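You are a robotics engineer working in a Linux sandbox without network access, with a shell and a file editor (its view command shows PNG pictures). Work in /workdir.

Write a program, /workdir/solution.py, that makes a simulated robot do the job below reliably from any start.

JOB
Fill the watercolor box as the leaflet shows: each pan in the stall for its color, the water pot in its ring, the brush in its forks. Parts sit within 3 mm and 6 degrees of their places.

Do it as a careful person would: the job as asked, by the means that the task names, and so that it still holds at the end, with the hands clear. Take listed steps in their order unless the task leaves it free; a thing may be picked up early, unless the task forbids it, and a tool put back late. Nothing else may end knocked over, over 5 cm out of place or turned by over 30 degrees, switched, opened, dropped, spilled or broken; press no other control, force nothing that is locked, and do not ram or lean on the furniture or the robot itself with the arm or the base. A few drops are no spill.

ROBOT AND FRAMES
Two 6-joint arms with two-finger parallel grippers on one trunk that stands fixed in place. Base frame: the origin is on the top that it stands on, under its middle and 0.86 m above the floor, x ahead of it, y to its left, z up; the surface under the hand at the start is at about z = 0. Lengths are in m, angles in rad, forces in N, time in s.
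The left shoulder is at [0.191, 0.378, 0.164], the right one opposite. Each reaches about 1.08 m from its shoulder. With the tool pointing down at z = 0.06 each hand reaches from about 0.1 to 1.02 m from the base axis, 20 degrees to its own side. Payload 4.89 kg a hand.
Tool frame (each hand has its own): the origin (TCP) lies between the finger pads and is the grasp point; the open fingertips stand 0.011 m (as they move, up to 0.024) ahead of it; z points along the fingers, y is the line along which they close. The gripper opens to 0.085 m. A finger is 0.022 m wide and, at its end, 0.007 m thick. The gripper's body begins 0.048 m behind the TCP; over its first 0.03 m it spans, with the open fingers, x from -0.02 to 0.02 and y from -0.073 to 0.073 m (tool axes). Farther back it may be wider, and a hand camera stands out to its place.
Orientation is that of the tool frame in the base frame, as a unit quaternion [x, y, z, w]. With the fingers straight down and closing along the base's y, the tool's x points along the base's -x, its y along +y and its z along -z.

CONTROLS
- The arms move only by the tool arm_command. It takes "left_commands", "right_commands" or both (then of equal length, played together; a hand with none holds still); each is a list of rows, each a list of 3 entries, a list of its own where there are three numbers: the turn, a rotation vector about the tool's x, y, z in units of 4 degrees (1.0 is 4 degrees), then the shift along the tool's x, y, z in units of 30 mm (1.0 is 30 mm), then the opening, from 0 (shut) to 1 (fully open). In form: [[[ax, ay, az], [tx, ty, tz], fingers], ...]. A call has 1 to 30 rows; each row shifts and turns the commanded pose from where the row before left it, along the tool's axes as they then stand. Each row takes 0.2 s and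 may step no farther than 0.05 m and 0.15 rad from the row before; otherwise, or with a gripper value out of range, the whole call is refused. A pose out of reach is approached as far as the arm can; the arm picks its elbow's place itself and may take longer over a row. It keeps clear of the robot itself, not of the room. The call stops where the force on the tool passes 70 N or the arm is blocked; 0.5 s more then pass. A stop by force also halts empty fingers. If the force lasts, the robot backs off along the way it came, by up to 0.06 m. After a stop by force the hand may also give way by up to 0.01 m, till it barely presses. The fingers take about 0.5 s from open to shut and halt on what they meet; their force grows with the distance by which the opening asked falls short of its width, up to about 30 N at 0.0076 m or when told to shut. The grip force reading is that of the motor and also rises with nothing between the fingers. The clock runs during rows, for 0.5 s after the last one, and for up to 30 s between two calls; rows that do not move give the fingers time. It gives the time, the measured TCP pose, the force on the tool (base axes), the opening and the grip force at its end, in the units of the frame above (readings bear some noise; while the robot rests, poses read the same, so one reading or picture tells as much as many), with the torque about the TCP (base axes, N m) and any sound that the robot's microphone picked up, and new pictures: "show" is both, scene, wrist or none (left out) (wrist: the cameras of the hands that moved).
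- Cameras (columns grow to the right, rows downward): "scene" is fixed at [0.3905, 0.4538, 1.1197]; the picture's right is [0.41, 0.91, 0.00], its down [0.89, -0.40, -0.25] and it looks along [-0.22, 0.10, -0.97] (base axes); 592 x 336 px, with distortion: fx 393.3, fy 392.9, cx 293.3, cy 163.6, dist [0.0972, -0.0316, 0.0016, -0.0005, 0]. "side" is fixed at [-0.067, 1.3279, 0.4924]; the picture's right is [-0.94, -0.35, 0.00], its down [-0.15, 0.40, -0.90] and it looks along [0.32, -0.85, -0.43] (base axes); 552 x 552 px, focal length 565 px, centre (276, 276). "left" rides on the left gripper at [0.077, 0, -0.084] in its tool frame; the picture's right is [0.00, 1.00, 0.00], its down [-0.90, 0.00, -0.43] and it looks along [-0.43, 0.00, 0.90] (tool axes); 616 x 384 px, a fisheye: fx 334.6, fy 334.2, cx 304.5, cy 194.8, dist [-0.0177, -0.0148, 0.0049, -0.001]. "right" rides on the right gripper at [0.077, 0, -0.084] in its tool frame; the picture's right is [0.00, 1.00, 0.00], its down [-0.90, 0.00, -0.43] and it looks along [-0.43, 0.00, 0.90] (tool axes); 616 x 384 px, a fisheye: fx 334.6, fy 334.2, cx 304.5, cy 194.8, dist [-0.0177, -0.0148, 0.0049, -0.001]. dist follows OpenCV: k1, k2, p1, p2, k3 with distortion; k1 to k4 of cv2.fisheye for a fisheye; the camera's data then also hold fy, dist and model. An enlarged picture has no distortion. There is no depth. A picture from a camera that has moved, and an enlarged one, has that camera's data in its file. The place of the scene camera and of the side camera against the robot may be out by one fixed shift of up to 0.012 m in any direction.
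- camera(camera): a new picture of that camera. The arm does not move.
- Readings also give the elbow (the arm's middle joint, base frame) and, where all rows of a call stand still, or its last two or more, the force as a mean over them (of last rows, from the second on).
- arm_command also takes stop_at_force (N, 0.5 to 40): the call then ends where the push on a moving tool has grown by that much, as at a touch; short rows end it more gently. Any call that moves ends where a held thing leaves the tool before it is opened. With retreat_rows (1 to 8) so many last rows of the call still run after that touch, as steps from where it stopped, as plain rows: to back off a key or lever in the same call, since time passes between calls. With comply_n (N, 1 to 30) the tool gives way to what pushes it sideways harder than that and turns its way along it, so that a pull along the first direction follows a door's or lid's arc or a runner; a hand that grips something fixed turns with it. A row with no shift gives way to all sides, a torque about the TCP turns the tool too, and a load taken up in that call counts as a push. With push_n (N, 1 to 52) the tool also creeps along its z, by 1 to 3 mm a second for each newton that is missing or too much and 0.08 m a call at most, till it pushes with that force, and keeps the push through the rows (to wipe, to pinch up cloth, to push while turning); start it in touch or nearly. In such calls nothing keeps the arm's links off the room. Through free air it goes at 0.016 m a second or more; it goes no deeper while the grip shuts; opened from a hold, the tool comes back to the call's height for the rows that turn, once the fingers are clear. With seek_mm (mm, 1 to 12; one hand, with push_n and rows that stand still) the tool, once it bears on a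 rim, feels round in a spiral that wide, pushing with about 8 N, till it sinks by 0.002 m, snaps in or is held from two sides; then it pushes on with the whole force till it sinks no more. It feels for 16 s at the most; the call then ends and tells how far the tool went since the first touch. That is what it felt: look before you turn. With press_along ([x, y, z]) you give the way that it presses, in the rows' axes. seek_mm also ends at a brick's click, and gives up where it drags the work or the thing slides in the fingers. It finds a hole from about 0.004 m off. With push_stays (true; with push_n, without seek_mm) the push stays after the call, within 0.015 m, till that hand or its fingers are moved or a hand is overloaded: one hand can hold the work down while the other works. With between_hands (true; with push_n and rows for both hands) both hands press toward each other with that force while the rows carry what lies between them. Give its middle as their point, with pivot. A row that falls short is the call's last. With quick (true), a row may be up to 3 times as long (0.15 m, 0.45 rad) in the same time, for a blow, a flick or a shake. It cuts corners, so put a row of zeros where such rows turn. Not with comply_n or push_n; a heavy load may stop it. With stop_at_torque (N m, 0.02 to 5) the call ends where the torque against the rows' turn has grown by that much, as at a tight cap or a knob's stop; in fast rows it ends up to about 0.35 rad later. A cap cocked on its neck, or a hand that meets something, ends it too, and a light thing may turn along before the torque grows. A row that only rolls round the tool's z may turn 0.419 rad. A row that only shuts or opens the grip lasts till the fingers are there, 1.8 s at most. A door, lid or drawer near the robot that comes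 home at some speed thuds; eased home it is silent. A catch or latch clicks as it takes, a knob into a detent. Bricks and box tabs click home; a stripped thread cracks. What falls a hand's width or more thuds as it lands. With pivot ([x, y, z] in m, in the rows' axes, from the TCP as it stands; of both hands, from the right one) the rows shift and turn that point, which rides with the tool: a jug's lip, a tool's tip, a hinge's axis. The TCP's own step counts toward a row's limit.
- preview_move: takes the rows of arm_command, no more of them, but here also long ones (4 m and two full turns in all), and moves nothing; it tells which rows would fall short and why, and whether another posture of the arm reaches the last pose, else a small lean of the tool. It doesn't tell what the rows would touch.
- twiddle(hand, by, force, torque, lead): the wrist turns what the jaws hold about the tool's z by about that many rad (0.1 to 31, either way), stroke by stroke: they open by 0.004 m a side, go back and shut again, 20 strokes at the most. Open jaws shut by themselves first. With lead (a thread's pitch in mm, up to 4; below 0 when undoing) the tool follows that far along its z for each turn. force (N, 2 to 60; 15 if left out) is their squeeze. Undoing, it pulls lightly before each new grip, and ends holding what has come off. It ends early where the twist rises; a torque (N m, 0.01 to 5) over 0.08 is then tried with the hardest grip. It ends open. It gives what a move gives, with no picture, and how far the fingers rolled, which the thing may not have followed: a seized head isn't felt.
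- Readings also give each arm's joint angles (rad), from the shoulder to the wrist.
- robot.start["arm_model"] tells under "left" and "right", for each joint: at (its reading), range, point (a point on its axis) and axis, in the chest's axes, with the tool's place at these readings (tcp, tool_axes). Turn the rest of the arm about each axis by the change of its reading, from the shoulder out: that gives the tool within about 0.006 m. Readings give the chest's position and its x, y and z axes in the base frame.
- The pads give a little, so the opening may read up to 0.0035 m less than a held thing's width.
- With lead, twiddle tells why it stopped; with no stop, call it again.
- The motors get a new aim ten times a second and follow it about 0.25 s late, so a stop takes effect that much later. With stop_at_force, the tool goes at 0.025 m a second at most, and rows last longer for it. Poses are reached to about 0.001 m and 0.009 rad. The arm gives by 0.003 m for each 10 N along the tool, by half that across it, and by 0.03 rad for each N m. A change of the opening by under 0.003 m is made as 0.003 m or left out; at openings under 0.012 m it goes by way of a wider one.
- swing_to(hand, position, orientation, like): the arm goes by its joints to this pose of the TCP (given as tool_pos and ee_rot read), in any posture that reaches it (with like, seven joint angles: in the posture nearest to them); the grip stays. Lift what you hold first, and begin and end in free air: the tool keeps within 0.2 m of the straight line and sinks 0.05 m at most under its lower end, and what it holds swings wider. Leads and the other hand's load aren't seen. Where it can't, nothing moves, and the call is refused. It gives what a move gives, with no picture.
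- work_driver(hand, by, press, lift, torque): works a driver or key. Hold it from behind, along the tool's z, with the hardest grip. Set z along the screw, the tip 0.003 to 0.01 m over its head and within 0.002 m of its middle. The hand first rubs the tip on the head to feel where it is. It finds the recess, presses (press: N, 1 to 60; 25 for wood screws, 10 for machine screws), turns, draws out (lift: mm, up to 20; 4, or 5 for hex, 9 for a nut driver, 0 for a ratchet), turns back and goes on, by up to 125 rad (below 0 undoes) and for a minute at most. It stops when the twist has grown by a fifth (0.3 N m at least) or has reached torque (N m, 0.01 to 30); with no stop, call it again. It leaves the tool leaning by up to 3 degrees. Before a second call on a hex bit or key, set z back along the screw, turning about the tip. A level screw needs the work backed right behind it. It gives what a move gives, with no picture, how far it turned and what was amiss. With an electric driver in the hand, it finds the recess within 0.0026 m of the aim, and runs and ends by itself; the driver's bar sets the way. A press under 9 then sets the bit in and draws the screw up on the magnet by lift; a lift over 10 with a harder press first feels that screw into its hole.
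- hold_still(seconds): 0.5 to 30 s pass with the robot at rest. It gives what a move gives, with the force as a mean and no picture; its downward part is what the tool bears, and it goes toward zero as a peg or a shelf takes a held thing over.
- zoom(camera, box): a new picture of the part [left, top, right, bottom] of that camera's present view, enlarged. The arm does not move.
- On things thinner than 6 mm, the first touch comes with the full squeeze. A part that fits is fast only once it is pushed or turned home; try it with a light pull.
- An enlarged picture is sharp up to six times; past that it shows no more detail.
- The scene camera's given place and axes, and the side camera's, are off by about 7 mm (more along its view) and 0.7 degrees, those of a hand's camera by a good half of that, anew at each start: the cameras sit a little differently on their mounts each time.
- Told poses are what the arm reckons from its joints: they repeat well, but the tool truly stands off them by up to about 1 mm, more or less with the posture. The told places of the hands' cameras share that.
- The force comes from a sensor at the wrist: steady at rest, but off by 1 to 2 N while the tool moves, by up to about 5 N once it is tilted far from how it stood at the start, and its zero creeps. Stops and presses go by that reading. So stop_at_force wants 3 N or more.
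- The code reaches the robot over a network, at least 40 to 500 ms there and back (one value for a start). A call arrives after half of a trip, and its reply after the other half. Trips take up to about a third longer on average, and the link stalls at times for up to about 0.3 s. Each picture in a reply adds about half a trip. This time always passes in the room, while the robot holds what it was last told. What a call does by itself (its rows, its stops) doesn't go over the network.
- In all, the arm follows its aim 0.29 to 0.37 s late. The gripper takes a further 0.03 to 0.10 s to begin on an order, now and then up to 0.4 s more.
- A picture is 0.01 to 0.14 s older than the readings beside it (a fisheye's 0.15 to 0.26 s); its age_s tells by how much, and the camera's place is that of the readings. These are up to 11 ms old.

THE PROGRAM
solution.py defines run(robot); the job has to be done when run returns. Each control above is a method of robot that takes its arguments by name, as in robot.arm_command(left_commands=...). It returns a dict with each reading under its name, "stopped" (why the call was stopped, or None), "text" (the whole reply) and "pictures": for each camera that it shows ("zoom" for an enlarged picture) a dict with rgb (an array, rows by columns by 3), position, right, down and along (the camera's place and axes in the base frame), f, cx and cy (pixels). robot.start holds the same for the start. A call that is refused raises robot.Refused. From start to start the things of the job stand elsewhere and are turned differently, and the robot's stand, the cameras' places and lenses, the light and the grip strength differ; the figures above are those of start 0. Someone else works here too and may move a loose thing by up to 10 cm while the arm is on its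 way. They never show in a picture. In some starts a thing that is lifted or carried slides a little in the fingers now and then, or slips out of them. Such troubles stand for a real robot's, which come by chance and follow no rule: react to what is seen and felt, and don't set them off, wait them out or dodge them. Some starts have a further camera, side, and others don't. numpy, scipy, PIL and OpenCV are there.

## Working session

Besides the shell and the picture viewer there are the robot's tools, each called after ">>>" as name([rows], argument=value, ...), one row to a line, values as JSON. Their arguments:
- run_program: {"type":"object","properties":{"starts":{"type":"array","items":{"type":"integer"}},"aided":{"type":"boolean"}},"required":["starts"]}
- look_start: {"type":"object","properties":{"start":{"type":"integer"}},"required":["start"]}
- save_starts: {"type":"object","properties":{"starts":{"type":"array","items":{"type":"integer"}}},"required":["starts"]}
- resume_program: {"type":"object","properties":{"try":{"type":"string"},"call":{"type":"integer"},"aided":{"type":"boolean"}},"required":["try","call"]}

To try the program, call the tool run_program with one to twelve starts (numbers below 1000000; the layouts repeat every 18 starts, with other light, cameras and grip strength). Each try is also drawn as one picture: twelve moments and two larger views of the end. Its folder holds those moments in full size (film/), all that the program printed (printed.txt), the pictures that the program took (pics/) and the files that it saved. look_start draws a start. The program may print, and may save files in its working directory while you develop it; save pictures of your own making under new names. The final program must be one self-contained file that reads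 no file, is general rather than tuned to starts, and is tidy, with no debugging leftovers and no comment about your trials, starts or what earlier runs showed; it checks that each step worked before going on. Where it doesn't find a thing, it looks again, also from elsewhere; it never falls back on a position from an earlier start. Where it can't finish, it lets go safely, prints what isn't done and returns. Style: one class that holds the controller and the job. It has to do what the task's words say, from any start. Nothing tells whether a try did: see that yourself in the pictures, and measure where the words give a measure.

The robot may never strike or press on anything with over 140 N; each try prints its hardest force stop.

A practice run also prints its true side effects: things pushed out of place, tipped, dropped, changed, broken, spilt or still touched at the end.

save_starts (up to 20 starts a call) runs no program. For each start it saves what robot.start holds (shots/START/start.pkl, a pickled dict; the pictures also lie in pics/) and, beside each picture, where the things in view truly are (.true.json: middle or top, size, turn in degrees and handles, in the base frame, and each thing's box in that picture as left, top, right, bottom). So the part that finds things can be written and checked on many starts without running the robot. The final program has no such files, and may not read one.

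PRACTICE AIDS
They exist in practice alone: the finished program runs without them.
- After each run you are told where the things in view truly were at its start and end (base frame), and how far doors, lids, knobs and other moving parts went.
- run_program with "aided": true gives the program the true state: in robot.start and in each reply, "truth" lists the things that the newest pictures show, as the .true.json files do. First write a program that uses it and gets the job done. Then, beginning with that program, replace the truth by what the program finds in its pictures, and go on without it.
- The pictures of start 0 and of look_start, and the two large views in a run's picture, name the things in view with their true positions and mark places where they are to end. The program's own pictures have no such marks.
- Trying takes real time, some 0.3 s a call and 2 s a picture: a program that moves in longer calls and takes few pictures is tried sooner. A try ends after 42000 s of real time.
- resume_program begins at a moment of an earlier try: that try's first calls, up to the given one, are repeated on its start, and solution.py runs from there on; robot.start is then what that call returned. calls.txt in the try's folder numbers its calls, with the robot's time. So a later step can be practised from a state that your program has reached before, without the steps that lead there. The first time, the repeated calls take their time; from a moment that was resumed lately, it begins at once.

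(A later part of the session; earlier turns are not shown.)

```bash
cd /workdir && sed -n 680,1000p job.py
```

```text
        outline = [(points[seen], normals[seen], cue), (wall[low], outward[low], None)]
        # The rim's three circles lie too close together to be told apart from afar.
        if rough:
            return outline + [solid(circle(17.8, 16.5), region("grey", "black")), solid(circle(16.8, 16.5), None)]
        return outline + [solid(rim, None) for rim in POT.rims]

    def edges(self, view, where, outline, reach):
        """The picture's edges within reach of an outline: points, pixels, normals and offsets."""
        scale = self.scale(view, where)
        span = max(reach * scale, 2.0)
        steps = np.arange(-int(span) - 2, int(span) + 3)
        found, tried = [np.zeros((0, 8))], 0
        for points, normals, cue in outline:
            if not len(points):
                continue
            pixels = self.project(view, apply(where, points))
            lines = pixels[:, None] + steps[:, None] * normals[:, None]
            sideways = normals[:, None, ::-1] * (1, -1)
            bands = np.array([self.sample(view.rgb, lines + k * sideways) for k in (-2, 0, 2)])
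            rgb = bands.mean(0)
            values = gaussian_filter1d(cue(rgb) if cue else rgb, span / 6, axis=1, mode="nearest")
            slope = (values[:, :-2] - values[:, 2:]) / 2
            slope = slope.max(2) if cue else np.sqrt((slope ** 2).mean(2))
            peaks = (slope[:, 1:-1] >= slope[:, :-2]) & (slope[:, 1:-1] >= slope[:, 2:])
            liking = peaks * np.maximum(slope[:, 1:-1], 0) * np.exp(-(steps[2:-2] / span) ** 2)
            pick, each = liking.argmax(1), np.arange(len(points))
            before, peak, after = (slope[each, pick + k] for k in range(3))
            offsets = steps[2 + pick] + (after - before) / np.maximum(4 * peak - 2 * before - 2 * after, 1e-6)
            least = max(1.2 / np.hypot(1.5, span / 6), 0.05 * np.quantile(peak, 0.8))
            sound = peaks[each, pick] & (peak > least)
            if cue is None:
                along = np.linalg.norm((bands[2] - bands[0])[each, pick + 2], axis=1)
                sound &= along < 0.6 * np.linalg.norm(rgb[each, pick + 4] - rgb[each, pick], axis=1)
            found.append(np.c_[points, pixels + offsets[:, None] * normals, normals, offsets][sound])
            tried += len(points)
        points, pixels, normals, offsets = np.split(np.concatenate(found), (3, 5, 7), 1)
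        return SimpleNamespace(view=view, points=points, pixels=pixels, normals=normals, tried=tried,
                               scale=scale, hits=(np.abs(offsets) < max(1, 0.4 * MM * scale)).sum())

    def fit(self, guess, outline, views, reaches, spread, start=None):
        """The pose at which an outline best meets the views' edges, and the share that it meets.

        The edges are sought within each of the reaches (mm) in turn. spread is how far the guess
        may be out along and about its own axes.
        """
        def marks_near(where, reach):
            return [self.edges(view, where, outline(view, where, reach > 1.2), reach * MM) for view in views]

        def misses(marks, step):
            where = guess @ nudge(step)
            return np.concatenate([
                ((self.project(m.view, apply(where, m.points)) - m.pixels) * m.normals).sum(1)
                / np.hypot(0.4, 0.08 * MM * m.scale) for m in marks])

        step, spread = np.zeros(6) if start is None else offset(guess, start), np.array(spread)
        for reach in reaches:
            marks, leeway = marks_near(guess @ nudge(step), reach), 1 + 2 * reach
            for _ in range(3):
                miss = misses(marks, step)
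                slopes = np.stack([misses(marks, step + 1e-6 * axis) - miss for axis in np.eye(6)]) / 1e-6
                weighted = slopes / (leeway ** 2 + miss ** 2) / 4
                step = step - np.linalg.solve(weighted @ slopes.T + np.diag(spread ** -2),
                                              weighted @ miss + step / spread ** 2)
        marks = marks_near(guess @ nudge(step), 0.6)
        return guess @ nudge(step), sum(m.hits for m in marks) / max(sum(m.tried for m in marks), 45 * len(views))

    @staticmethod
    def grain(x, y, faint=0.001):
        """The direction of these slopes, whatever their sign, fading where they are faint."""
        return np.dstack([x * x - y * y, 2 * x * y]) / (x * x + y * y + faint)[..., None]

    def match_rim(self, guess, views, spread):
        """The pose near a guess at which the views' edges run best along the pot's rim.

        Its three circles are easily taken for one another, so many poses are tried at once.
        """
        top, rng = guess @ pose(POT.skin[0]), np.random.default_rng(0)
        rim = np.concatenate(POT.rims)[::2] - POT.skin
        steps = np.zeros((1, 6))
        for view in views:
            if view.grain is None:
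                view.grain = self.grain(*np.gradient(np.log(view.rgb.mean(2) + 8))[::-1])
        for sigma in np.outer(1.3 * 0.5 ** np.arange(5), spread):
            steps = rng.choice(steps, 1500) + rng.normal(0, sigma, (1500, 6))
            rims, support = apply(top, rim @ turn(-steps[:, 3:]) + steps[:, None, :3]), 0
            for view in views:
                pixels = self.project(view, rims)
                x, y = np.moveaxis(unit(pixels - pixels.mean(1, keepdims=True)), 2, 0)
                grain = cv2.GaussianBlur(view.grain, (0, 0), sigma[0] * self.scale(view, top) / 4)
                support += (self.sample(grain, pixels) * np.dstack([x * x - y * y, 2 * x * y])).sum((1, 2))
            steps = steps[np.argsort(-support)[:30]]
        return top @ nudge(steps[0]) @ pose(-POT.skin[0])

    def fit_part(self, part, guess, views, reaches=REACHES,
                 spread=(0.003, 0.003, 0.003, 0.2, 0.2, 0.2), thorough=True):
        if not views:
            return guess, 0
        outline = functools.partial(self.part_outline, part)
        where, score = self.fit(guess, outline, views, reaches, spread)
        if thorough and part.kind is POT and 0.25 < score < 0.85 and where[2, 2] > 0.3:
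            start = self.match_rim(guess, views, spread)
            where, score = best([(where, score), self.fit(guess, outline, views, (1.1, 0.7, 0.5), spread, start)])
        return where, score * self.credit(part, where, views)

    def credit(self, part, where, views):
        """How far a fit is to be believed, its edges apart: by where it lies and by its color."""
        body = (where @ part.kind.body)[None, None]
        solids = [*self.box @ GROUNDS] + [other.pose @ other.kind.body for other in self.parts
                                          if other is not part and other.pose is not None
                                          and other.kind is not POT and other.score > 0.6]
        sunk = clearance(body, solids, MM)[0] < -5
        afloat = not self.held and clearance(body, self.obstacles(part)[0], 8 * MM)[0] == 1
        return 0.6 ** sum([sunk, afloat]) * min(1, *self.color_shares(part, where, views))

    def color_shares(self, part, where, views):
        """How well a part's paint and its bare body show as they should, 1 being well enough."""
        def plain(core, *tints):
            points = apply(where @ core, 0.6 * CUBE)
            labels = self.classify(np.concatenate([self.colors_at(view, points) for view in views]))
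            return self.among(labels, *tints).sum() / (0.65 * len(labels) + 1)

        if part.kind is BRUSH:
            return [1]
        if part.kind is POT:
            # With its mouth out of sight the pot shows fewer edges, and these are met more easily.
            open_end = max((self.eye(view) - where[:3, 3]) @ where[:3, 2] for view in views) > 50 * MM
            return [plain(POT.body, "grey", "black", "wood", "oak", "brown"), 1 if open_end else 0.8]
        if where[2, 2] < OVERTURNED:
            return [plain(PAN.cup, "grey")]
        labels = np.concatenate([self.colors_on(part, view, where)[1] for view in views])
        paints = ~self.among(labels, *{"grey", "black"} - {part.tint})
        return [self.among(labels, part.tint).sum() / (0.45 * paints.sum() + 5),
                plain(PAN.cup, "grey", "black", part.tint) if where[2, 2] < 0.6 else 1]

    # ------------------------------------------------------------------ finding things

    def spot_box(self, view):
        """The rough pose of the white box with its black rim in a view, and how well it matches."""
        cell, middle = 2 * MM, np.array([50 * MM, 0, 0])
        corner = self.on_level(view, np.divide([view.rgb.shape[1::-1]], 2), FLOOR_HEIGHT)[0] - (0.3, 0.3, 0)
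        ground = corner + cell * np.dstack([*np.mgrid[:300, :300], np.zeros((300, 300))])
        pixels = self.project(view, ground)
        plan, seen = np.log(8 + self.sample(view.rgb, pixels)[..., 2]), self.inside(view, pixels)
        plan = np.where(seen, plan, np.median(plan[seen]))
        matches = []
        for yaw in range(0, 360, 3):
            pattern = np.full((181, 181), np.float32(-1))
            for shape, level in ((rectangle((-75, 175), (-125, 125)), 0.45),
                                 (rectangle((-63, 67), (-109, 109)), 0.0), (RIM, 0.9), (LID, 1.0)):
                cells = apply(spin(z=yaw), shape - middle)[:, 1::-1] / cell + 90
                cv2.fillConvexPoly(pattern, np.int32(16 * cells), level, shift=4)
            pattern = np.where(pattern < 0, 0, pattern - pattern[pattern >= 0].mean())
            _, match, _, (column, row) = cv2.minMaxLoc(cv2.matchTemplate(plan, pattern, cv2.TM_CCORR))
            matches.append((pose(ground[row + 90, column + 90]) @ spin(z=yaw) @ pose(-middle), match))
        first = np.argmax([match for _, match in matches])
        quarters = [best([matches[(first + quarter + k) % 120] for k in range(-2, 3)])[0]
                    for quarter in range(0, 120, 30)]
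        return best(self.fit(guess, self.box_outline, [view], (6, 4, 2, 1, 0.5),
                             (0.01, 0.01, 0.01, 0.01, 0.01, 0.05)) for guess in quarters)

    def calibrate(self, sightings):
        """Sets the box's pose and the camera's place on the hand so that the sightings agree."""
        corners = np.r_[RIM, LID[[0, 3]]]
        seen = [self.project(view, apply(where, corners)) for view, where in sightings]

        def misses(step):
            self.camera_fix = nudge(step[6:])
            angles = [(self.project(view, apply(self.box @ nudge(step), corners)) - pixels) / view.focal
                      for (view, _), pixels in zip(sightings, seen)]
            return np.r_[np.ravel(angles) / 0.002, step / np.repeat([0.02, 0.001, 0.05, 0.004, 0.008], [3, 2, 1, 3, 3])]

        solution = least_squares(misses, np.zeros(12), loss="soft_l1", x_scale=MM).x
        self.camera_fix = nudge(solution[6:])
        self.shift_box(self.box @ nudge(solution))

    def patches(self, part, view):
        """Outlines in a view of patches that have a part's color."""
        if view.labels is None:
            view.labels = self.classify(view.rgb)
        masks, least = [self.among(view.labels, part.tint)], 1.2 * MM
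        if part.kind is POT:
            masks, least = [self.among(view.labels, "grey", "black")], 12 * MM
        elif part.tint == "black":
            masks.append(masks[0] & (view.rgb.mean(2) < 0.3 * self.white))
        size = int(least * view.focal / self.eye(view)[2]) | 1
        disc = cv2.getStructuringElement(cv2.MORPH_ELLIPSE, (size, size))
        for mask in masks:
            opened = cv2.morphologyEx(mask.astype(np.uint8), cv2.MORPH_OPEN, disc)
            for outline in cv2.findContours(opened, cv2.RETR_LIST, cv2.CHAIN_APPROX_SIMPLE)[0]:
                yield cv2.convexHull(outline)[:, 0]

    def spots(self, part, view):
        """The middles and bearings of the largest patches that might be a part, on or near the board."""
        height, found = self.box[2, 3] + 0.01, []
        for hull in self.patches(part, view):
            flat = np.float32(self.on_level(view, hull, height)[:, :2] / MM)
            moments = cv2.moments(flat)
            if not (part.kind.area[0] < moments["m00"] < part.kind.area[1] and self.inside(view, hull, 2).all()):
                continue
            middle = np.divide((moments["m10"], moments["m01"]), moments["m00"])
            _, (length, breadth), bearing = cv2.minAreaRect(flat)
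            bearing += 90 * (length < breadth)
            # Where the brush lies on a red pan, only the patch's longest span is its own.
            if part.kind is BRUSH and min(length, breadth) > 16:
                start, end = max(itertools.combinations(flat, 2), key=lambda ends: np.linalg.norm(ends[0] - ends[1]))
                middle, bearing = (start + end) / 2, np.degrees(np.arctan2(*(end - start)[::-1]))
            spot = pose((*MM * middle, height)) @ spin(z=bearing)
            if (clearance((spot @ pose(axes=MM * np.eye(3)))[None, None], [self.box @ BOARD], 0.15)[0] < 1
                    and not hidden(self.eye(view), spot[None, :3, 3], view.blocks)[0]):
                found.append((moments["m00"], spot))
        return [spot for _, spot in sorted(found, key=lambda pair: -pair[0])[:8]]

    def guesses(self, part, view):
        """The poses in which a part would show as a patch of the view, each with its rank."""
        kind, things = part.kind, self.obstacles(part)[0][2:]
        for spot in self.spots(part, view):
            pixel = self.project(view, spot[None, :3, 3])
            on_things = hidden(self.eye(view), spot[None, :3, 3] - 0.01 * UP, things)[0]
            for ground, (rank, rest) in itertools.product((-4, 6, 16) if on_things else (-4,), enumerate(kind.rests)):
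                half = apply(rest @ kind.body, CUBE)[:, 2].max()
                where = raised(spot, MM * ground - 0.01 + half) @ rest
                marks = self.shown(part, view, where)
                if kind is POT and where[2, 2] < 0.4:
                    marks = where[None, :3, 3] + half * UP
                if len(marks):
                    yield rank, pose(self.on_level(view, pixel, marks[:, 2].mean())[0] - marks.mean(0)) @ where

    def level_grain(self, views, cells):
        """On a level grid: the run of the views' edges, and how much each cell isn't plain."""
        maps = 0
        for view in views:
            pixels = self.project(view, cells)
            blur = 0.5 * CELL * view.focal / self.eye(view)[2]
            rgb = self.sample(cv2.GaussianBlur(view.rgb, (0, 0), blur), pixels)
            grain = self.grain(*np.gradient(np.log(rgb[..., 2] + 8)))
            colored = np.linalg.norm(self.chroma(rgb) - self.cast, axis=2) > 0.4
            marred = np.linalg.norm(grain, axis=2) + colored
            maps += np.dstack([grain, marred]) * self.inside(view, pixels)[..., None]
        return np.float32(maps)

    def shape_guesses(self, part, views):
        """Poses at which a part that shows no color would best follow the views' edges."""
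        middle = self.on_level(views[0], np.divide([views[0].rgb.shape[1::-1]], 2), 0)[0]
        cells = middle + CELL * np.dstack([*np.mgrid[-160:160, -160:160], np.zeros((320, 320))])
        for rest, loop in part.kind.shapes:
            half, top = apply(rest @ part.kind.body, CUBE)[:, 2].max(), apply(rest, loop)[0, 2]
            heights = self.box[2, 3] + half + MM * np.array([-12, -4, 1, 8, 16])
            maps = [self.level_grain(views, cells + (height + top) * UP) for height in heights]
            turns = [spin(z=yaw) @ rest for yaw in range(0, 180, 6 if len(loop) == 4 else 180)]
            matches = np.array([[cv2.matchTemplate(level, pattern, cv2.TM_CCORR) for level in maps]
                                for pattern in (self.pattern(apply(way, loop)) for way in turns)])
            for _ in range(3):
                way, level, row, column = np.unravel_index(matches.argmax(), matches.shape)
                yield pose(cells[row + 22, column + 22] + heights[level] * UP) @ turns[way]
                matches[..., max(row - 12, 0):row + 12, max(column - 12, 0):column + 12] = -np.inf

    def pattern(self, loop):
        """What level_grain shows of a plain, convex shape with this outline."""
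        filled = np.zeros((45, 45), np.uint8)
        corners = np.int32(16 * (loop[:, 1::-1] / CELL + 22))
        cv2.fillConvexPoly(filled, corners, 255, cv2.LINE_AA, 4)
        edges = self.grain(*np.gradient(cv2.GaussianBlur(filled / 255, (0, 0), 0.7)), 0.05)
        within = cv2.erode(filled, np.ones((7, 7))) / 255
        return np.float32(np.dstack([edges / np.linalg.norm(edges, axis=2).sum(), -0.5 * within / within.sum()]))

    def detect(self, part, views, by_shape=True):
        """The two places at which a part best explains the views: poses and scores, best first."""
        def rate(guess, thorough):
            showing = [view for view in views
                       if self.inside(view, self.project(view, guess[None, :3, 3]))[0]]
            where, score = self.fit_part(part, guess, showing, thorough=thorough)
            return where, score * (1 if len(showing) > 1 else 0.7)

        guesses = [guess for view in views for guess in self.guesses(part, view)]
        fits, found = [], []
        for rank in range(len(part.kind.rests)):
            fits += [rate(where, False) for its_rank, where in guesses if its_rank == rank]
            if rank == 1 and by_shape and len(views) > 1 and best(fits)[1] < 0.8:
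                fits += [rate(where, False) for where in self.shape_guesses(part, views)]
            if best(fits)[1] > (0.8 if rank > 3 else 0.92):
                break
        while fits and len(found) < 2:
            where, score = best(fits)
            found.append(best([(where, score), rate(where, True)]))
            fits = [fit for fit in fits if apart(where, fit[0])[0] > 15 * MM]
        return sorted(found, key=lambda fit: -fit[1])

    def find_box(self):
        """Looks for the box ahead of the arm, then from all sides to tune the camera."""
        sightings = []
        for bearing in (25, -10, 60, -45, 95, -80):
            area = apply(pose((*self.base[:2], FLOOR_HEIGHT)) @ spin(z=bearing), rectangle((90, 390), (-160, 160)))
            for view in self.inspect(area, 0.4, 1):
                where, score = self.spot_box(view)
                sightings += [(view, where)] * int(score > 0.7)
            if sightings:
                break
        else:
            raise RuntimeError("the box isn't in sight")
        self.shift_box(levelled(sightings[0][1], FLOOR_HEIGHT))
        for view in self.inspect(apply(self.box, rectangle((-70, 165), (-115, 115))), 0.3, 7):
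            where, score = self.spot_box(view)
            sightings += [(view, where)] * int(score > 0.7)
        self.calibrate(sightings)
        lid = apply(self.box, MM * np.array([[(x, y, 0) for x in (70, 80, 150) for y in range(-100, 101, 10)]]))
        whites = np.concatenate([self.sample(view.rgb, pixels)[self.inside(view, pixels)]
                                 for view, _ in sightings for pixels in [self.project(view, lid)]])
        self.white = np.median(whites.mean(1))
        self.cast = np.median(self.chroma(whites[whites.max(1) < max(240, np.quantile(whites.max(1), 0.1) + 1)]), 0)

    def surveys(self, spots):
        """Wide views of each of the spots in turn."""
        return (self.inspect(spot + rectangle((-160, 160), (-140, 140)), 0.38) for spot in spots)

    def close_ups(self, spots):
        """Slanting views of what lies just round each of the spots in turn."""
        return (self.inspect(spot + circle(85, 0), 0.24, slant=SLANT) for spot in spots)

    def take_stock(self):
        """Finds roughly where the parts lie, and looks closer at those in doubt."""
        for count, views in enumerate(self.surveys(apply(self.box, SURVEYED)), 1):
```

```bash
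cd /workdir && sed -n 1000,1300p job.py; cat devrun.py
```

```text
        for count, views in enumerate(self.surveys(apply(self.box, SURVEYED)), 1):
            for part in self.parts:
                if part.score < (0.8 if count <= 2 else 0.45):
                    found = [fit for fit in self.detect(part, views, False) if fit[1] > 0.38]
                    part.pose, part.score = best([(part.pose, part.score), *found])
            if count >= 2 and all(part.pose is not None for part in self.parts):
                break
        for part in self.parts:
            if part.score < 0.72:
                self.locate(part)

    @staticmethod
    def surround(part, where, margin):
        """Points that a picture has to hold to show a part at this pose with a margin."""
        return (apply(where @ part.kind.body, CUBE)[:, None] + margin * CUBE * (1, 1, 0.2)).reshape(-1, 3)

    def level(self, part, sighting):
        """Refits a part that seems to lie flat on the table, the board or the box's floor."""
        corners = apply(np.linalg.inv(self.box) @ part.pose @ part.kind.body, CUBE)
        low = np.sort(corners[:, 2])[:4]
        ground = min((-12 * MM, -4 * MM, 0), key=lambda height: abs(height - low.mean()))
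        if np.ptp(low) < 4 * MM and abs(ground - low.mean()) < 2 * MM:
            upward = unit(part.pose[2, :3] * (np.abs(part.pose[2, :3]) > 0.9))
            flat = part.pose @ pose(axes=turn(np.cross(upward, part.pose[2, :3])))
            spread = np.r_[0.002 - 0.0018 * np.abs(upward), 0.003 + 0.1 * np.abs(upward)]
            where, score = self.fit_part(part, raised(flat, ground - low.mean()), sighting.views, (1, 0.5), spread)
            if score > sighting.score - 0.12:
                part.pose = where

    def measure(self, part, guess):
        """A part's pose as close views from two sides show it."""
        overturned = part.kind is not BRUSH and guess[2, 2] < 0.3
        views = self.inspect(self.surround(part, guess, 20 * MM), 0.2, 2, SLANT if overturned else 1,
                             guess[:3, 1] * (part.kind is BRUSH))
        where, score = best(self.fit_part(part, guess, views, reaches) for reaches in (REACHES, REACHES[3:]))
        if score < 0.8:
            where, score = best([(where, score), *self.detect(part, views)])
        if part.kind is POT and where[2, 2] < 0.3:
            where, score = best([(where, score), self.fit_part(part, where @ spin(x=180), views)])
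        if part.kind is BRUSH:
            where = where @ spin(y=np.degrees(np.arctan2(where[2, 0], where[2, 2])))
        return SimpleNamespace(pose=where, score=score, views=views)

    def leads(self, part, last_seen):
        """Poses at which a part may lie: where it was, then what an ever wider search turns up."""
        yield from last_seen
        near = [where[:3, 3] for where in last_seen]
        for views in itertools.chain(self.close_ups(near),
                                     self.surveys([*near, *apply(self.box, SURVEYED)]),
                                     self.close_ups(apply(self.box, COMBED))):
            yield from (where for where, score in self.detect(part, views) if score > 0.35)

    def locate(self, part):
        """Measures a part, searching for it if need be; notes if it is in place."""
        last_seen = [] if part.pose is None else [part.pose]
        part.pose, sightings, ruled_out = None, [], []
        for guess in self.leads(part, last_seen):
            if any(apart(guess, other)[0] < 8 * MM for other in ruled_out):
                continue
            sightings.append(self.measure(part, guess))
            distance, angle = apart(guess, sightings[-1].pose)
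            if sightings[-1].score > 0.4 and (distance > 15 * MM or angle > 1):
                sightings.append(self.measure(part, sightings[-1].pose))
            elif sightings[-1].score < 0.5 and len(sightings) > 1:
                ruled_out.append(guess)
            if max(seen.score for seen in sightings) > max(0.6, 0.77 - 0.03 * len(sightings)):
                break
        sighting = max(sightings, key=lambda seen: seen.score, default=None)
        if sighting and sighting.score > 0.55:
            part.pose, part.score = sighting.pose, sighting.score
            part.done = self.seated(part, sighting.pose)
            self.level(part, sighting)

    def seated(self, part, where):
        """Whether a part at this pose is in its place, with no corner riding on anything."""
        error = np.linalg.inv(self.box @ part.seat) @ where
        rise = (apply(error @ part.kind.body, CUBE) - apply(part.kind.body, CUBE) @ np.diag(UP))[:, 2].max()
        return (np.linalg.norm(error[:2, 3]) < 2.6 * MM and rise < 2.7 * MM
                and apart(part.kind.alike, error)[1].min() < np.radians(10))

    # ------------------------------------------------------------------ planning

    @staticmethod
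    def hover(tools):
        """The poses from which the open fingers come straight down round a part."""
        jaws = tools[..., :3, 1]
        above = tools.copy()
        above[..., :3, 3] += HOVER * unit(UP - jaws * jaws[..., 2:])
        return above

    def strain(self, part, where, gap, wanted=True, slack=0):
        """For each wanted grasp of a part at this pose: how risky it is, and the tool's pose.

        The fingers stand open by the gap on either side, and may graze things by the slack, a
        share of their margins. What can't be done is infinitely risky.
        """
        grasps = part.kind.grasps
        tools = (where @ part.kind.alike)[:, None] @ grasps.tools
        risk = np.where(wanted & (tools[..., 2, 2] < -0.45) & (np.abs(tools[..., 2, 1]) < 0.6), 0.0, np.inf)
        left = np.isfinite(risk)
        leeway = self.leeway(tools[left])
        risk[left] += np.where(leeway > 0, 2 * np.maximum(0, 1 - leeway / 0.02) ** 2, np.inf)
        for width in np.unique(grasps.widths):
            hand = self.hand(width + 2 * gap)
            for blocks in (hand[:2], hand[2:]):
                left = np.isfinite(risk) & (grasps.widths == width)
                share = clearance(tools[left][:, None] @ blocks, *self.obstacles(part))
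                risk[left] += np.where(share > 0.1 - slack, 4 * (1 - share) ** 2, np.inf)
            left = np.isfinite(risk) & (grasps.widths == width)
            risk[left] += 3 * (1 - clearance(tools[left][:, None] @ hand, self.box @ SURROUNDINGS, 15 * MM))
        left = np.isfinite(risk)
        eyes = unit((tools[left] @ CAMERA)[:, :3, 3] - where[:3, 3])
        risk[left] += (np.where(self.leeway(self.hover(tools[left])) > 0, 0, np.inf) + 1.5 * (1 - eyes[:, 2])
                       + 1.5 * (1 + tools[left][:, 2, 2]) + 0.1 * self.travel(tools[left]))
        for tried in self.tried:
            risk += 2 * (np.abs((tools - tried) * (1, 1, 1, 30)).max((2, 3)) < 0.3)
        choice, each = risk.argmin(0), np.arange(len(grasps.tools))
        return risk[choice, each], tools[choice, each]

    def resting_places(self, part, rest):
        """Poses on free spots of the board where a part can be set down to be taken anew."""
        height = -4 * MM - apply(rest @ part.kind.body, CUBE)[:, 2].min()
        spots = self.box @ np.array([pose((MM * x, MM * side * y, height))
                                     for x in (50, 75, 100) for y in range(160, 250, 20) for side in (-1, 1)])
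        free = clearance(spots[:, None] @ block(*[(-9, 9)] * 3), self.obstacles(part)[0][2:], 0.06)
        spot = spots[np.argmax(free - 0.5 * np.linalg.norm(spots[:, :3, 3] - part.pose[:3, 3], axis=1))]
        return [spot @ spin(z=yaw) @ rest for yaw in range(0, 360, 30)]

    def plans(self, part, picks, drop, rest):
        """Rated plans that take a part to its seat, or that first set it down in this way."""
        grasps = part.kind.grasps
        seat = raised(self.box @ part.seat, drop)
        to_seat = self.strain(part, seat, 1.7 * MM)
        takeable = np.isfinite([risk for _, risk, _ in picks]).any(0)

        def options(placing, extra, final):
            for gap, risk, tools in picks:
                total = grasps.poor + risk + placing[0] + extra + GAPS[gap]
                index = total.argmin()
                yield SimpleNamespace(take=tools[index], put=placing[1][index], gap=gap,
                                      width=grasps.widths[index], final=final), -total[index]

        plans = list(options(to_seat, 0, True))
        if best(plans)[1] < -7 and np.isfinite(to_seat[0]).any():
            for goal in self.resting_places(part, rest):
                onward = (grasps.poor + to_seat[0] + self.strain(part, goal, 6 * MM, np.isfinite(to_seat[0]))[0]).min()
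                # A toppled part is moved to a free spot even if it takes two more moves from there.
                if part.pose[2, 2] < 0.7:
                    onward = min(onward, 20)
                if np.isfinite(onward):
                    plans += options(self.strain(part, goal, 1.7 * MM, takeable), 1 + 0.7 * onward, False)
        return plans

    def plan(self, part):
        """The best way to bring a part to its seat, or else to a place where it lies better."""
        for slack, drop in itertools.product((0, 0.6), (part.kind.drop, 8 * MM, 15 * MM)):
            picks = [(gap, *self.strain(part, part.pose, gap, slack=slack)) for gap in GAPS]
            for rest in part.kind.stages:
                plan, rating = best(self.plans(part, picks, drop, rest))
                if np.isfinite(rating):
                    return plan
        return None

    # ------------------------------------------------------------------ the job

    def pick(self, part, plan):
        """Takes a part as planned and lifts it."""
        self.tried.append(plan.take)
        self.width = plan.width + 2 * plan.gap
        self.go(self.hover(plan.take))
        found, score = self.fit_part(part, part.pose, [self.look(self.surround(part, part.pose, 10 * MM))], REACHES[2:],
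                                     (0.0007, 0.0007, 0.0003, 0.02, 0.02, 0.02))
        if score < 0.45 * part.score:
            self.tried.pop()
            raise RuntimeError("it isn't where it was")
        take = found @ np.linalg.inv(part.pose) @ plan.take
        plan.grasp = np.linalg.inv(part.pose) @ plan.take
        part.pose = found
        self.move([self.hover(take)])
        if not self.move([take], stride=0.004, stop_at_force=6) and apart(take, self.tool())[0] > 2 * MM:
            raise RuntimeError("the fingers met something on the way down")
        hold = np.linalg.inv(plan.grasp)
        hold[:3, 3] = (np.linalg.inv(self.tool()) @ part.pose)[:3, 3] * (1, 0, 1) + (0, self.off_centre, 0)
        self.held = SimpleNamespace(part=part, pose=hold, width=plan.width, origin=take)
        self.grip(max(0, plan.width - 8 * MM))
        self.move([self.hover(take)], stride=0.01)

    def measure_hold(self, part):
        """Measures how the held part sits in the fingers, in which it may have slid or turned."""
        views, jaws = [self.look(self.surround(part, part.pose, 15 * MM))], np.abs(self.held.pose[1, :3])
        firm, slid, turned = (
            self.fit_part(part, part.pose, views, reaches, np.r_[shift * (1 - jaws) + 0.0005 * jaws, 0.012 + twist * jaws])
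            for reaches, shift, twist in ((REACHES[2:], 0.0012, 0.01), (REACHES, 0.003, 0.01), (REACHES, 0.004, 0.15)))
        found, score = best([firm, (slid[0], slid[1] - 0.03), (turned[0], turned[1] - 0.15)])
        if score > 0.4:
            self.held.pose = np.linalg.inv(self.tool()) @ found
            self.off_centre += 0.4 * (self.held.pose[1, 3] - self.off_centre)
        part.pose = self.tool() @ self.held.pose

    def track_box(self):
        """Follows small shifts of the box; tells whether it is still there."""
        box, score = self.fit(self.box, self.box_outline, [self.look(apply(self.box, RIM))], (2, 1, 0.5),
                              (0.0007, 0.0007, 0.0003, 0.002, 0.002, 0.004))
        if score > 0.5:
            self.shift_box(levelled(box, self.box[2, 3]))
        return score > 0.12

    def shift_box(self, box):
        for part in self.parts:
            if part.done:
                part.pose = box @ np.linalg.inv(self.box) @ part.pose
        self.box = box

    def place(self, part, plan):
        """Sets the held part down as planned and lets go."""
        goal = np.linalg.inv(self.box) @ plan.put @ np.linalg.inv(plan.grasp)
        self.go(raised(plan.put, HOVER))
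        self.measure_hold(part)
        if plan.final and not self.track_box():
            self.go(self.hover(self.held.origin))
            self.set_down(self.held.origin)
            self.find_box()
            raise RuntimeError("the box isn't where it was")
        self.set_down(self.box @ goal @ np.linalg.inv(self.held.pose), plan.final)
        part.pose = self.box @ (part.seat if plan.final else goal)

    def set_down(self, put, into_seat=False):
        """Lowers the load gently, to this pose of the tool or to a touch, and lets go."""
        self.move([raised(put, HOVER * 0.8), raised(put, 10 * MM)], stride=0.004, stop_at_force=4)
        self.move([put], stride=0.002, stop_at_force=4)
        if into_seat and 2 * MM < (self.tool() - put)[2, 3] < 10 * MM:
            self.command([np.eye(4)] * 3, push_n=6, seek_mm=4, press_along=(-self.tool()[2, :3]).tolist())
        self.let_go()

    def let_go(self):
        """Opens the fingers a little and lifts them clear."""
        self.held = None
        self.grip(self.state["left_opening"] + 3.4 * MM)
        self.move([self.hover(self.tool())], stride=0.008)

    def retreat(self):
        """After a mishap: sets down whatever is between the fingers and lifts them clear."""
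        self.held = None
        self.grip(self.width)
        if self.state["left_opening"] > self.width + 2.5 * MM:
            self.move([raised(self.tool(), 10 * MM - self.tool()[2, 3])], stride=0.004, stop_at_force=4)
            self.let_go()
        elif self.room(self.tool()[None])[0] < 1:
            self.move([self.hover(self.tool())], stride=0.008)

    def fill(self, part):
        """Brings a part to its seat, beginning anew after each mishap."""
        for _ in range(ATTEMPTS):
            try:
                self.locate(part)
                plan = None if part.done or part.pose is None else self.plan(part)
                if plan is None:
                    return
                self.pick(part, plan)
                self.place(part, plan)
            except RuntimeError as mishap:
                print(f"{part.name}: {mishap}")
                self.retreat()

    def review(self):
        """Looks over the filled box; a part that doesn't show in its seat is no longer done."""
        views = self.inspect(apply(self.box, RIM), 0.22)
        for part in self.parts:
            if part.done:
                where, score = self.fit_part(part, part.pose, views, REACHES[2:], (0.002,) * 3 + (0.05,) * 3)
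                part.done = score > 0.6 and self.seated(part, where)

    def work(self):
        idle = self.tool("right")
        self.move([raised(idle, 0.06), pose(self.base * (1, -1, 1) + (0.32, 0.12, 0.18), idle[:3, :3])], "right")
        self.find_box()
        self.take_stock()
        for last in (False, False, True):
            for part in self.parts:
                if not part.done:
                    self.fill(part)
            if not last:
                self.review()
            if all(part.done for part in self.parts):
                return

    def run(self):
        try:
            self.work()
        except (RuntimeError, self.robot.Refused) as trouble:
            print(f"Stopped: {trouble}")
            self.retreat()
        left = [part.name for part in self.parts if not part.done]
        print(f"Not in place: {', '.join(left)}." if left else "The box is filled.")


def run(robot):
    Job(robot).run()
"""dev wrapper: logs what Job does"""
import sys,pickle,time,traceback
sys.path.insert(0,'/workdir')
import job
from job import *
np.set_printoptions(precision=2,suppress=True,linewidth=200)
def d6(A,B):
    "B relative to A: shift in base axes (mm), turn in base axes (deg)"
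    return np.r_[(B[:3,3]-A[:3,3])*1000,np.degrees(Rotation.from_matrix(B[:3,:3]@A[:3,:3].T).as_rotvec())].round(1)
def yl(T): return np.round([np.degrees(np.arctan2(-T[0,1],T[1,1])),np.degrees(np.arccos(-T[2,2]))*np.sign(T[2,0])])
FAULT=0
CAP=650
class Proxy:
    def __init__(s,r): s.r=r; s.start=r.start; s.n=0; s.Refused=r.Refused
    def __getattr__(s,k):
        f=getattr(s.r,k)
        def g(*a,**kw):
            s.n+=1
            if s.n>CAP*(1.4 if FAULT else 1): raise ValueError('call cap')
            return f(*a,**kw)
        return g
class Dev(Job):
    depth=0
    def __init__(s,robot):
        s.out=open('dev.txt','w'); s.log=[]; s.last=[]; s.drops={}; s.rng=np.random.default_rng(int(robot.start['pictures']['left']['rgb'].sum())); Job.__init__(s,Proxy(robot))
    def say(s,*a): print('[%d %.0fs]'%(s.robot.n,s.state['time_s']),*a,file=s.out,flush=True)
    def view(s,p):
        v=Job.view(s,p); v.n=s.robot.n; return v
    def rec(s,tag,part,views,guess,res):
        s.log.append(dict(tag=tag,n=s.robot.n,part=part and part.name,views=[{k:x for k,x in vars(v).items() if k not in('rgb','labels','grain')} for v in views],guess=guess,res=res,box=s.box,fix=s.camera_fix,cast=s.cast,white=s.white,parts=[(p.pose,p.done) for p in s.parts]))
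    def fit_part(s,part,guess,views,*a,**k):
        r=Job.fit_part(s,part,guess,views,*a,**k); s.last.append(r); s.lastv=views
        if not s.depth:
            s.say('  fit',sys._getframe(1).f_code.co_name,[v.n for v in views],'%.2f'%r[1],(r[0][:3,3]*1000).round(1),d6(guess,r[0])); s.rec(sys._getframe(1).f_code.co_name,part,views,guess,r)
        return r
    def fit(s,guess,outline,views,*a):
        r=Job.fit(s,guess,outline,views,*a)
        if outline==s.box_outline and sys._getframe(1).f_code.co_name!='<genexpr>':
            s.say('  box',[v.n for v in views],'%.2f'%r[1],d6(guess,r[0])); s.rec('box',None,views,guess,r)
        return r
    def spot_box(s,v):
        r=Job.spot_box(s,v); s.say('spot',yl(s.tool()),'%.2f'%r[1],r[0][:3,3]*1000); s.rec('spot',None,[v],None,r); return r
    def find_box(s):
        Job.find_box(s); s.say('BOX',s.box[:3,3]*1000,d6(np.eye(4),s.box)[3:],'fix',d6(np.eye(4),s.camera_fix),s.cast)
    def detect(s,part,views,*a):
        s.depth+=1; R=Job.detect(s,part,views,*a); s.depth-=1
        s.rec('detect',part,views,None,best(R))
        for r in R:
            if r[1]>.35: s.say('  detect',part.name,[v.n for v in views],'%.2f'%r[1],(r[0][:3,3]*1000).round(),'up %.2f'%r[0][2,2])
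        return R
    def plan(s,part):
        p=Job.plan(s,part)
        if p is None: s.say('NOPLAN',part.name); return p
        s.say('PLAN',part.name,'direct' if p.final else 'STAGE',round(p.width*1000),p.gap*1000,yl(p.take),yl(p.put),(p.take[:3,3]*1000).round(),(p.put[:3,3]*1000).round()); return p
    def review(s):
        Job.review(s); s.say('REVIEW',[p.name for p in s.parts if not p.done])
    def retreat(s):
        s.say('MISHAP',sys.exc_info()[1]); Job.retreat(s)
    def seated(s,part,T):
        r=Job.seated(s,part,T); o=d6(s.box@part.seat,T)
        if np.linalg.norm(o[:3])<30: s.say(('SEATED' if r else 'NOT-SEATED')+('-r' if sys._getframe(1).f_code.co_name=='review' else ''),part.name,o[:3],'up',np.degrees(T[2,:2]),'yaw',np.degrees(T[1,0]).round(1))
        return r
    def move(s,poses,hand='left',**kw):
        ok=None
        try: ok=Job.move(s,poses,hand,**kw); return ok
        finally:
            if not ok or 'stop_at_force' in kw: s.say('  move' if ok else '  MOVE-SHORT',sys._getframe(1).f_code.co_name,d6(poses[-1],s.tool(hand)),'F',s.state['left_force'],'open',s.state['left_opening'],s.state['stopped'] or '', '' if ok else (s.state['left_joint angles'], yl(poses[-1]), poses[-1][:3,3]*1000, [l for l in s.state['text'].split('\n') if ': [' not in l and not l.startswith(('time_s','left_op','left_gr','right_op','right_gr'))]))
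    def measure(s,part,guess):
        s.depth+=1; r=Job.measure(s,part,guess); s.depth-=1
        s.say('  MEASURE',part.name,[v.n for v in r.views],'%.2f'%r.score,(r.pose[:3,3]*1000).round(1),'up %.2f'%r.pose[2,2]); s.rec('measure',part,r.views,guess,(r.pose,r.score)); return r
    def measure_hold(s,part):
        g=part.pose; s.depth+=1; s.last=[]; Job.measure_hold(s,part); s.depth-=1; T=s.tool()[:3,:3].T; o=d6(g,part.pose)
        s.say('  HOLD',np.round([r[1] for r in s.last],2),np.r_[T@o[:3],T@o[3:]].round(1)); s.rec('measure_hold',part,s.lastv,g,(part.pose,max(r[1] for r in s.last)))
    def command(s,steps,hand='left',**o):
        if FAULT and s.held and not o and len(steps)>7 and sys._getframe(3).f_code.co_name=='go' and s.drops.get(s.held.part.name,0)<(3 if s.held.part.kind is POT else 1) and s.rng.random()<(1 if s.held.part.kind is not PAN else FAULT):
            s.drops[s.held.part.name]=s.drops.get(s.held.part.name,0)+1
            k=min(22,int(len(steps)*s.rng.uniform(.4,.9))); w=s.width/FULLY_OPEN
            rows=[[(Rotation.from_matrix(t[:3,:3]).as_rotvec()/np.radians(4)).tolist(),(t[:3,3]/.03).tolist(),w+.25*(i>=k)] for i,t in enumerate(steps[:k+3])]
            s.state=s.robot.arm_command(left_commands=rows+[[[0,0,0],[0,0,0],w+.25]]*2+[[[0,0,0],[0,0,0],w]]*3); s.say('INJECT',s.held.part.name,(s.tool()[:3,3]*1000).round()); steps=[np.eye(4)]
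        T=s.tool(); Job.command(s,steps,hand,**o)
        if 'seek_mm' in o: s.say('  SEEK',d6(T,s.tool()),s.state['left_force'],s.state['stopped'],[l for l in s.state['text'].split('\n') if ': [' not in l and not l.startswith(('time_s','left_op','left_gr','right_op','right_gr'))])
    def grip(s,w):
        Job.grip(s,w); s.say('  grip %.1f -> %.1f'%(w*1000,s.state['left_opening']*1000),s.state['left_grasp_force'],s.state['left_force'])
def run(robot,only=None):
    J=Dev(robot); t=time.time()
    try: J.run()
    except Exception: traceback.print_exc(file=sys.stdout)
    pickle.dump(J.log,open('log.pkl','wb'))
    print('END',[p.name for p in J.parts if not p.done],'%.0fs real, %.0fs cpu'%(time.time()-t,time.process_time()))
```

```bash
cd /workdir; ls; ls runs | tail -5; which black ruff flake8 pycodestyle pyflakes 2>/dev/null; python --version
```

```text
__pycache__
a1.py
b1.py
ba.py
bb.py
bb2.py
bb3.py
bench.py
bench2.py
br.py
c1.py
c2.py
c3.py
c4.py
cal.pkl
core0.py
d1.py
data.py
dev.py
devrun.py
e1.py
e2.py
e3.py
e4.py
e5.py
e6.py
g1.py
g2.pkl
g2.py
g3.pkl
g3.py
g4.pkl
g4.py
g5.py
g6.py
g7.py
g8.py
he0.npy
job.py
job_perc.py
job_v1.py
job_v2.py
job_v3.py
job_v4.py
job_v5.py
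job_v6.py
lib.py
m1.py
m2.py
mk.sh
mont.py
p1.py
p2.py
p3.py
pics
potset.pkl
potset.py
pv.py
rim.py
rim2.py
rim3.py
rp.py
runs
sc.py
sc2.py
shots
show.py
solution.py
start0
t1.py
t1.sh
t1s.py
t_seek.py
tr.py
v0.py
viz
020_start225
020_start226
020_start227
020_start228
020_start229
Python 3.13.15
```

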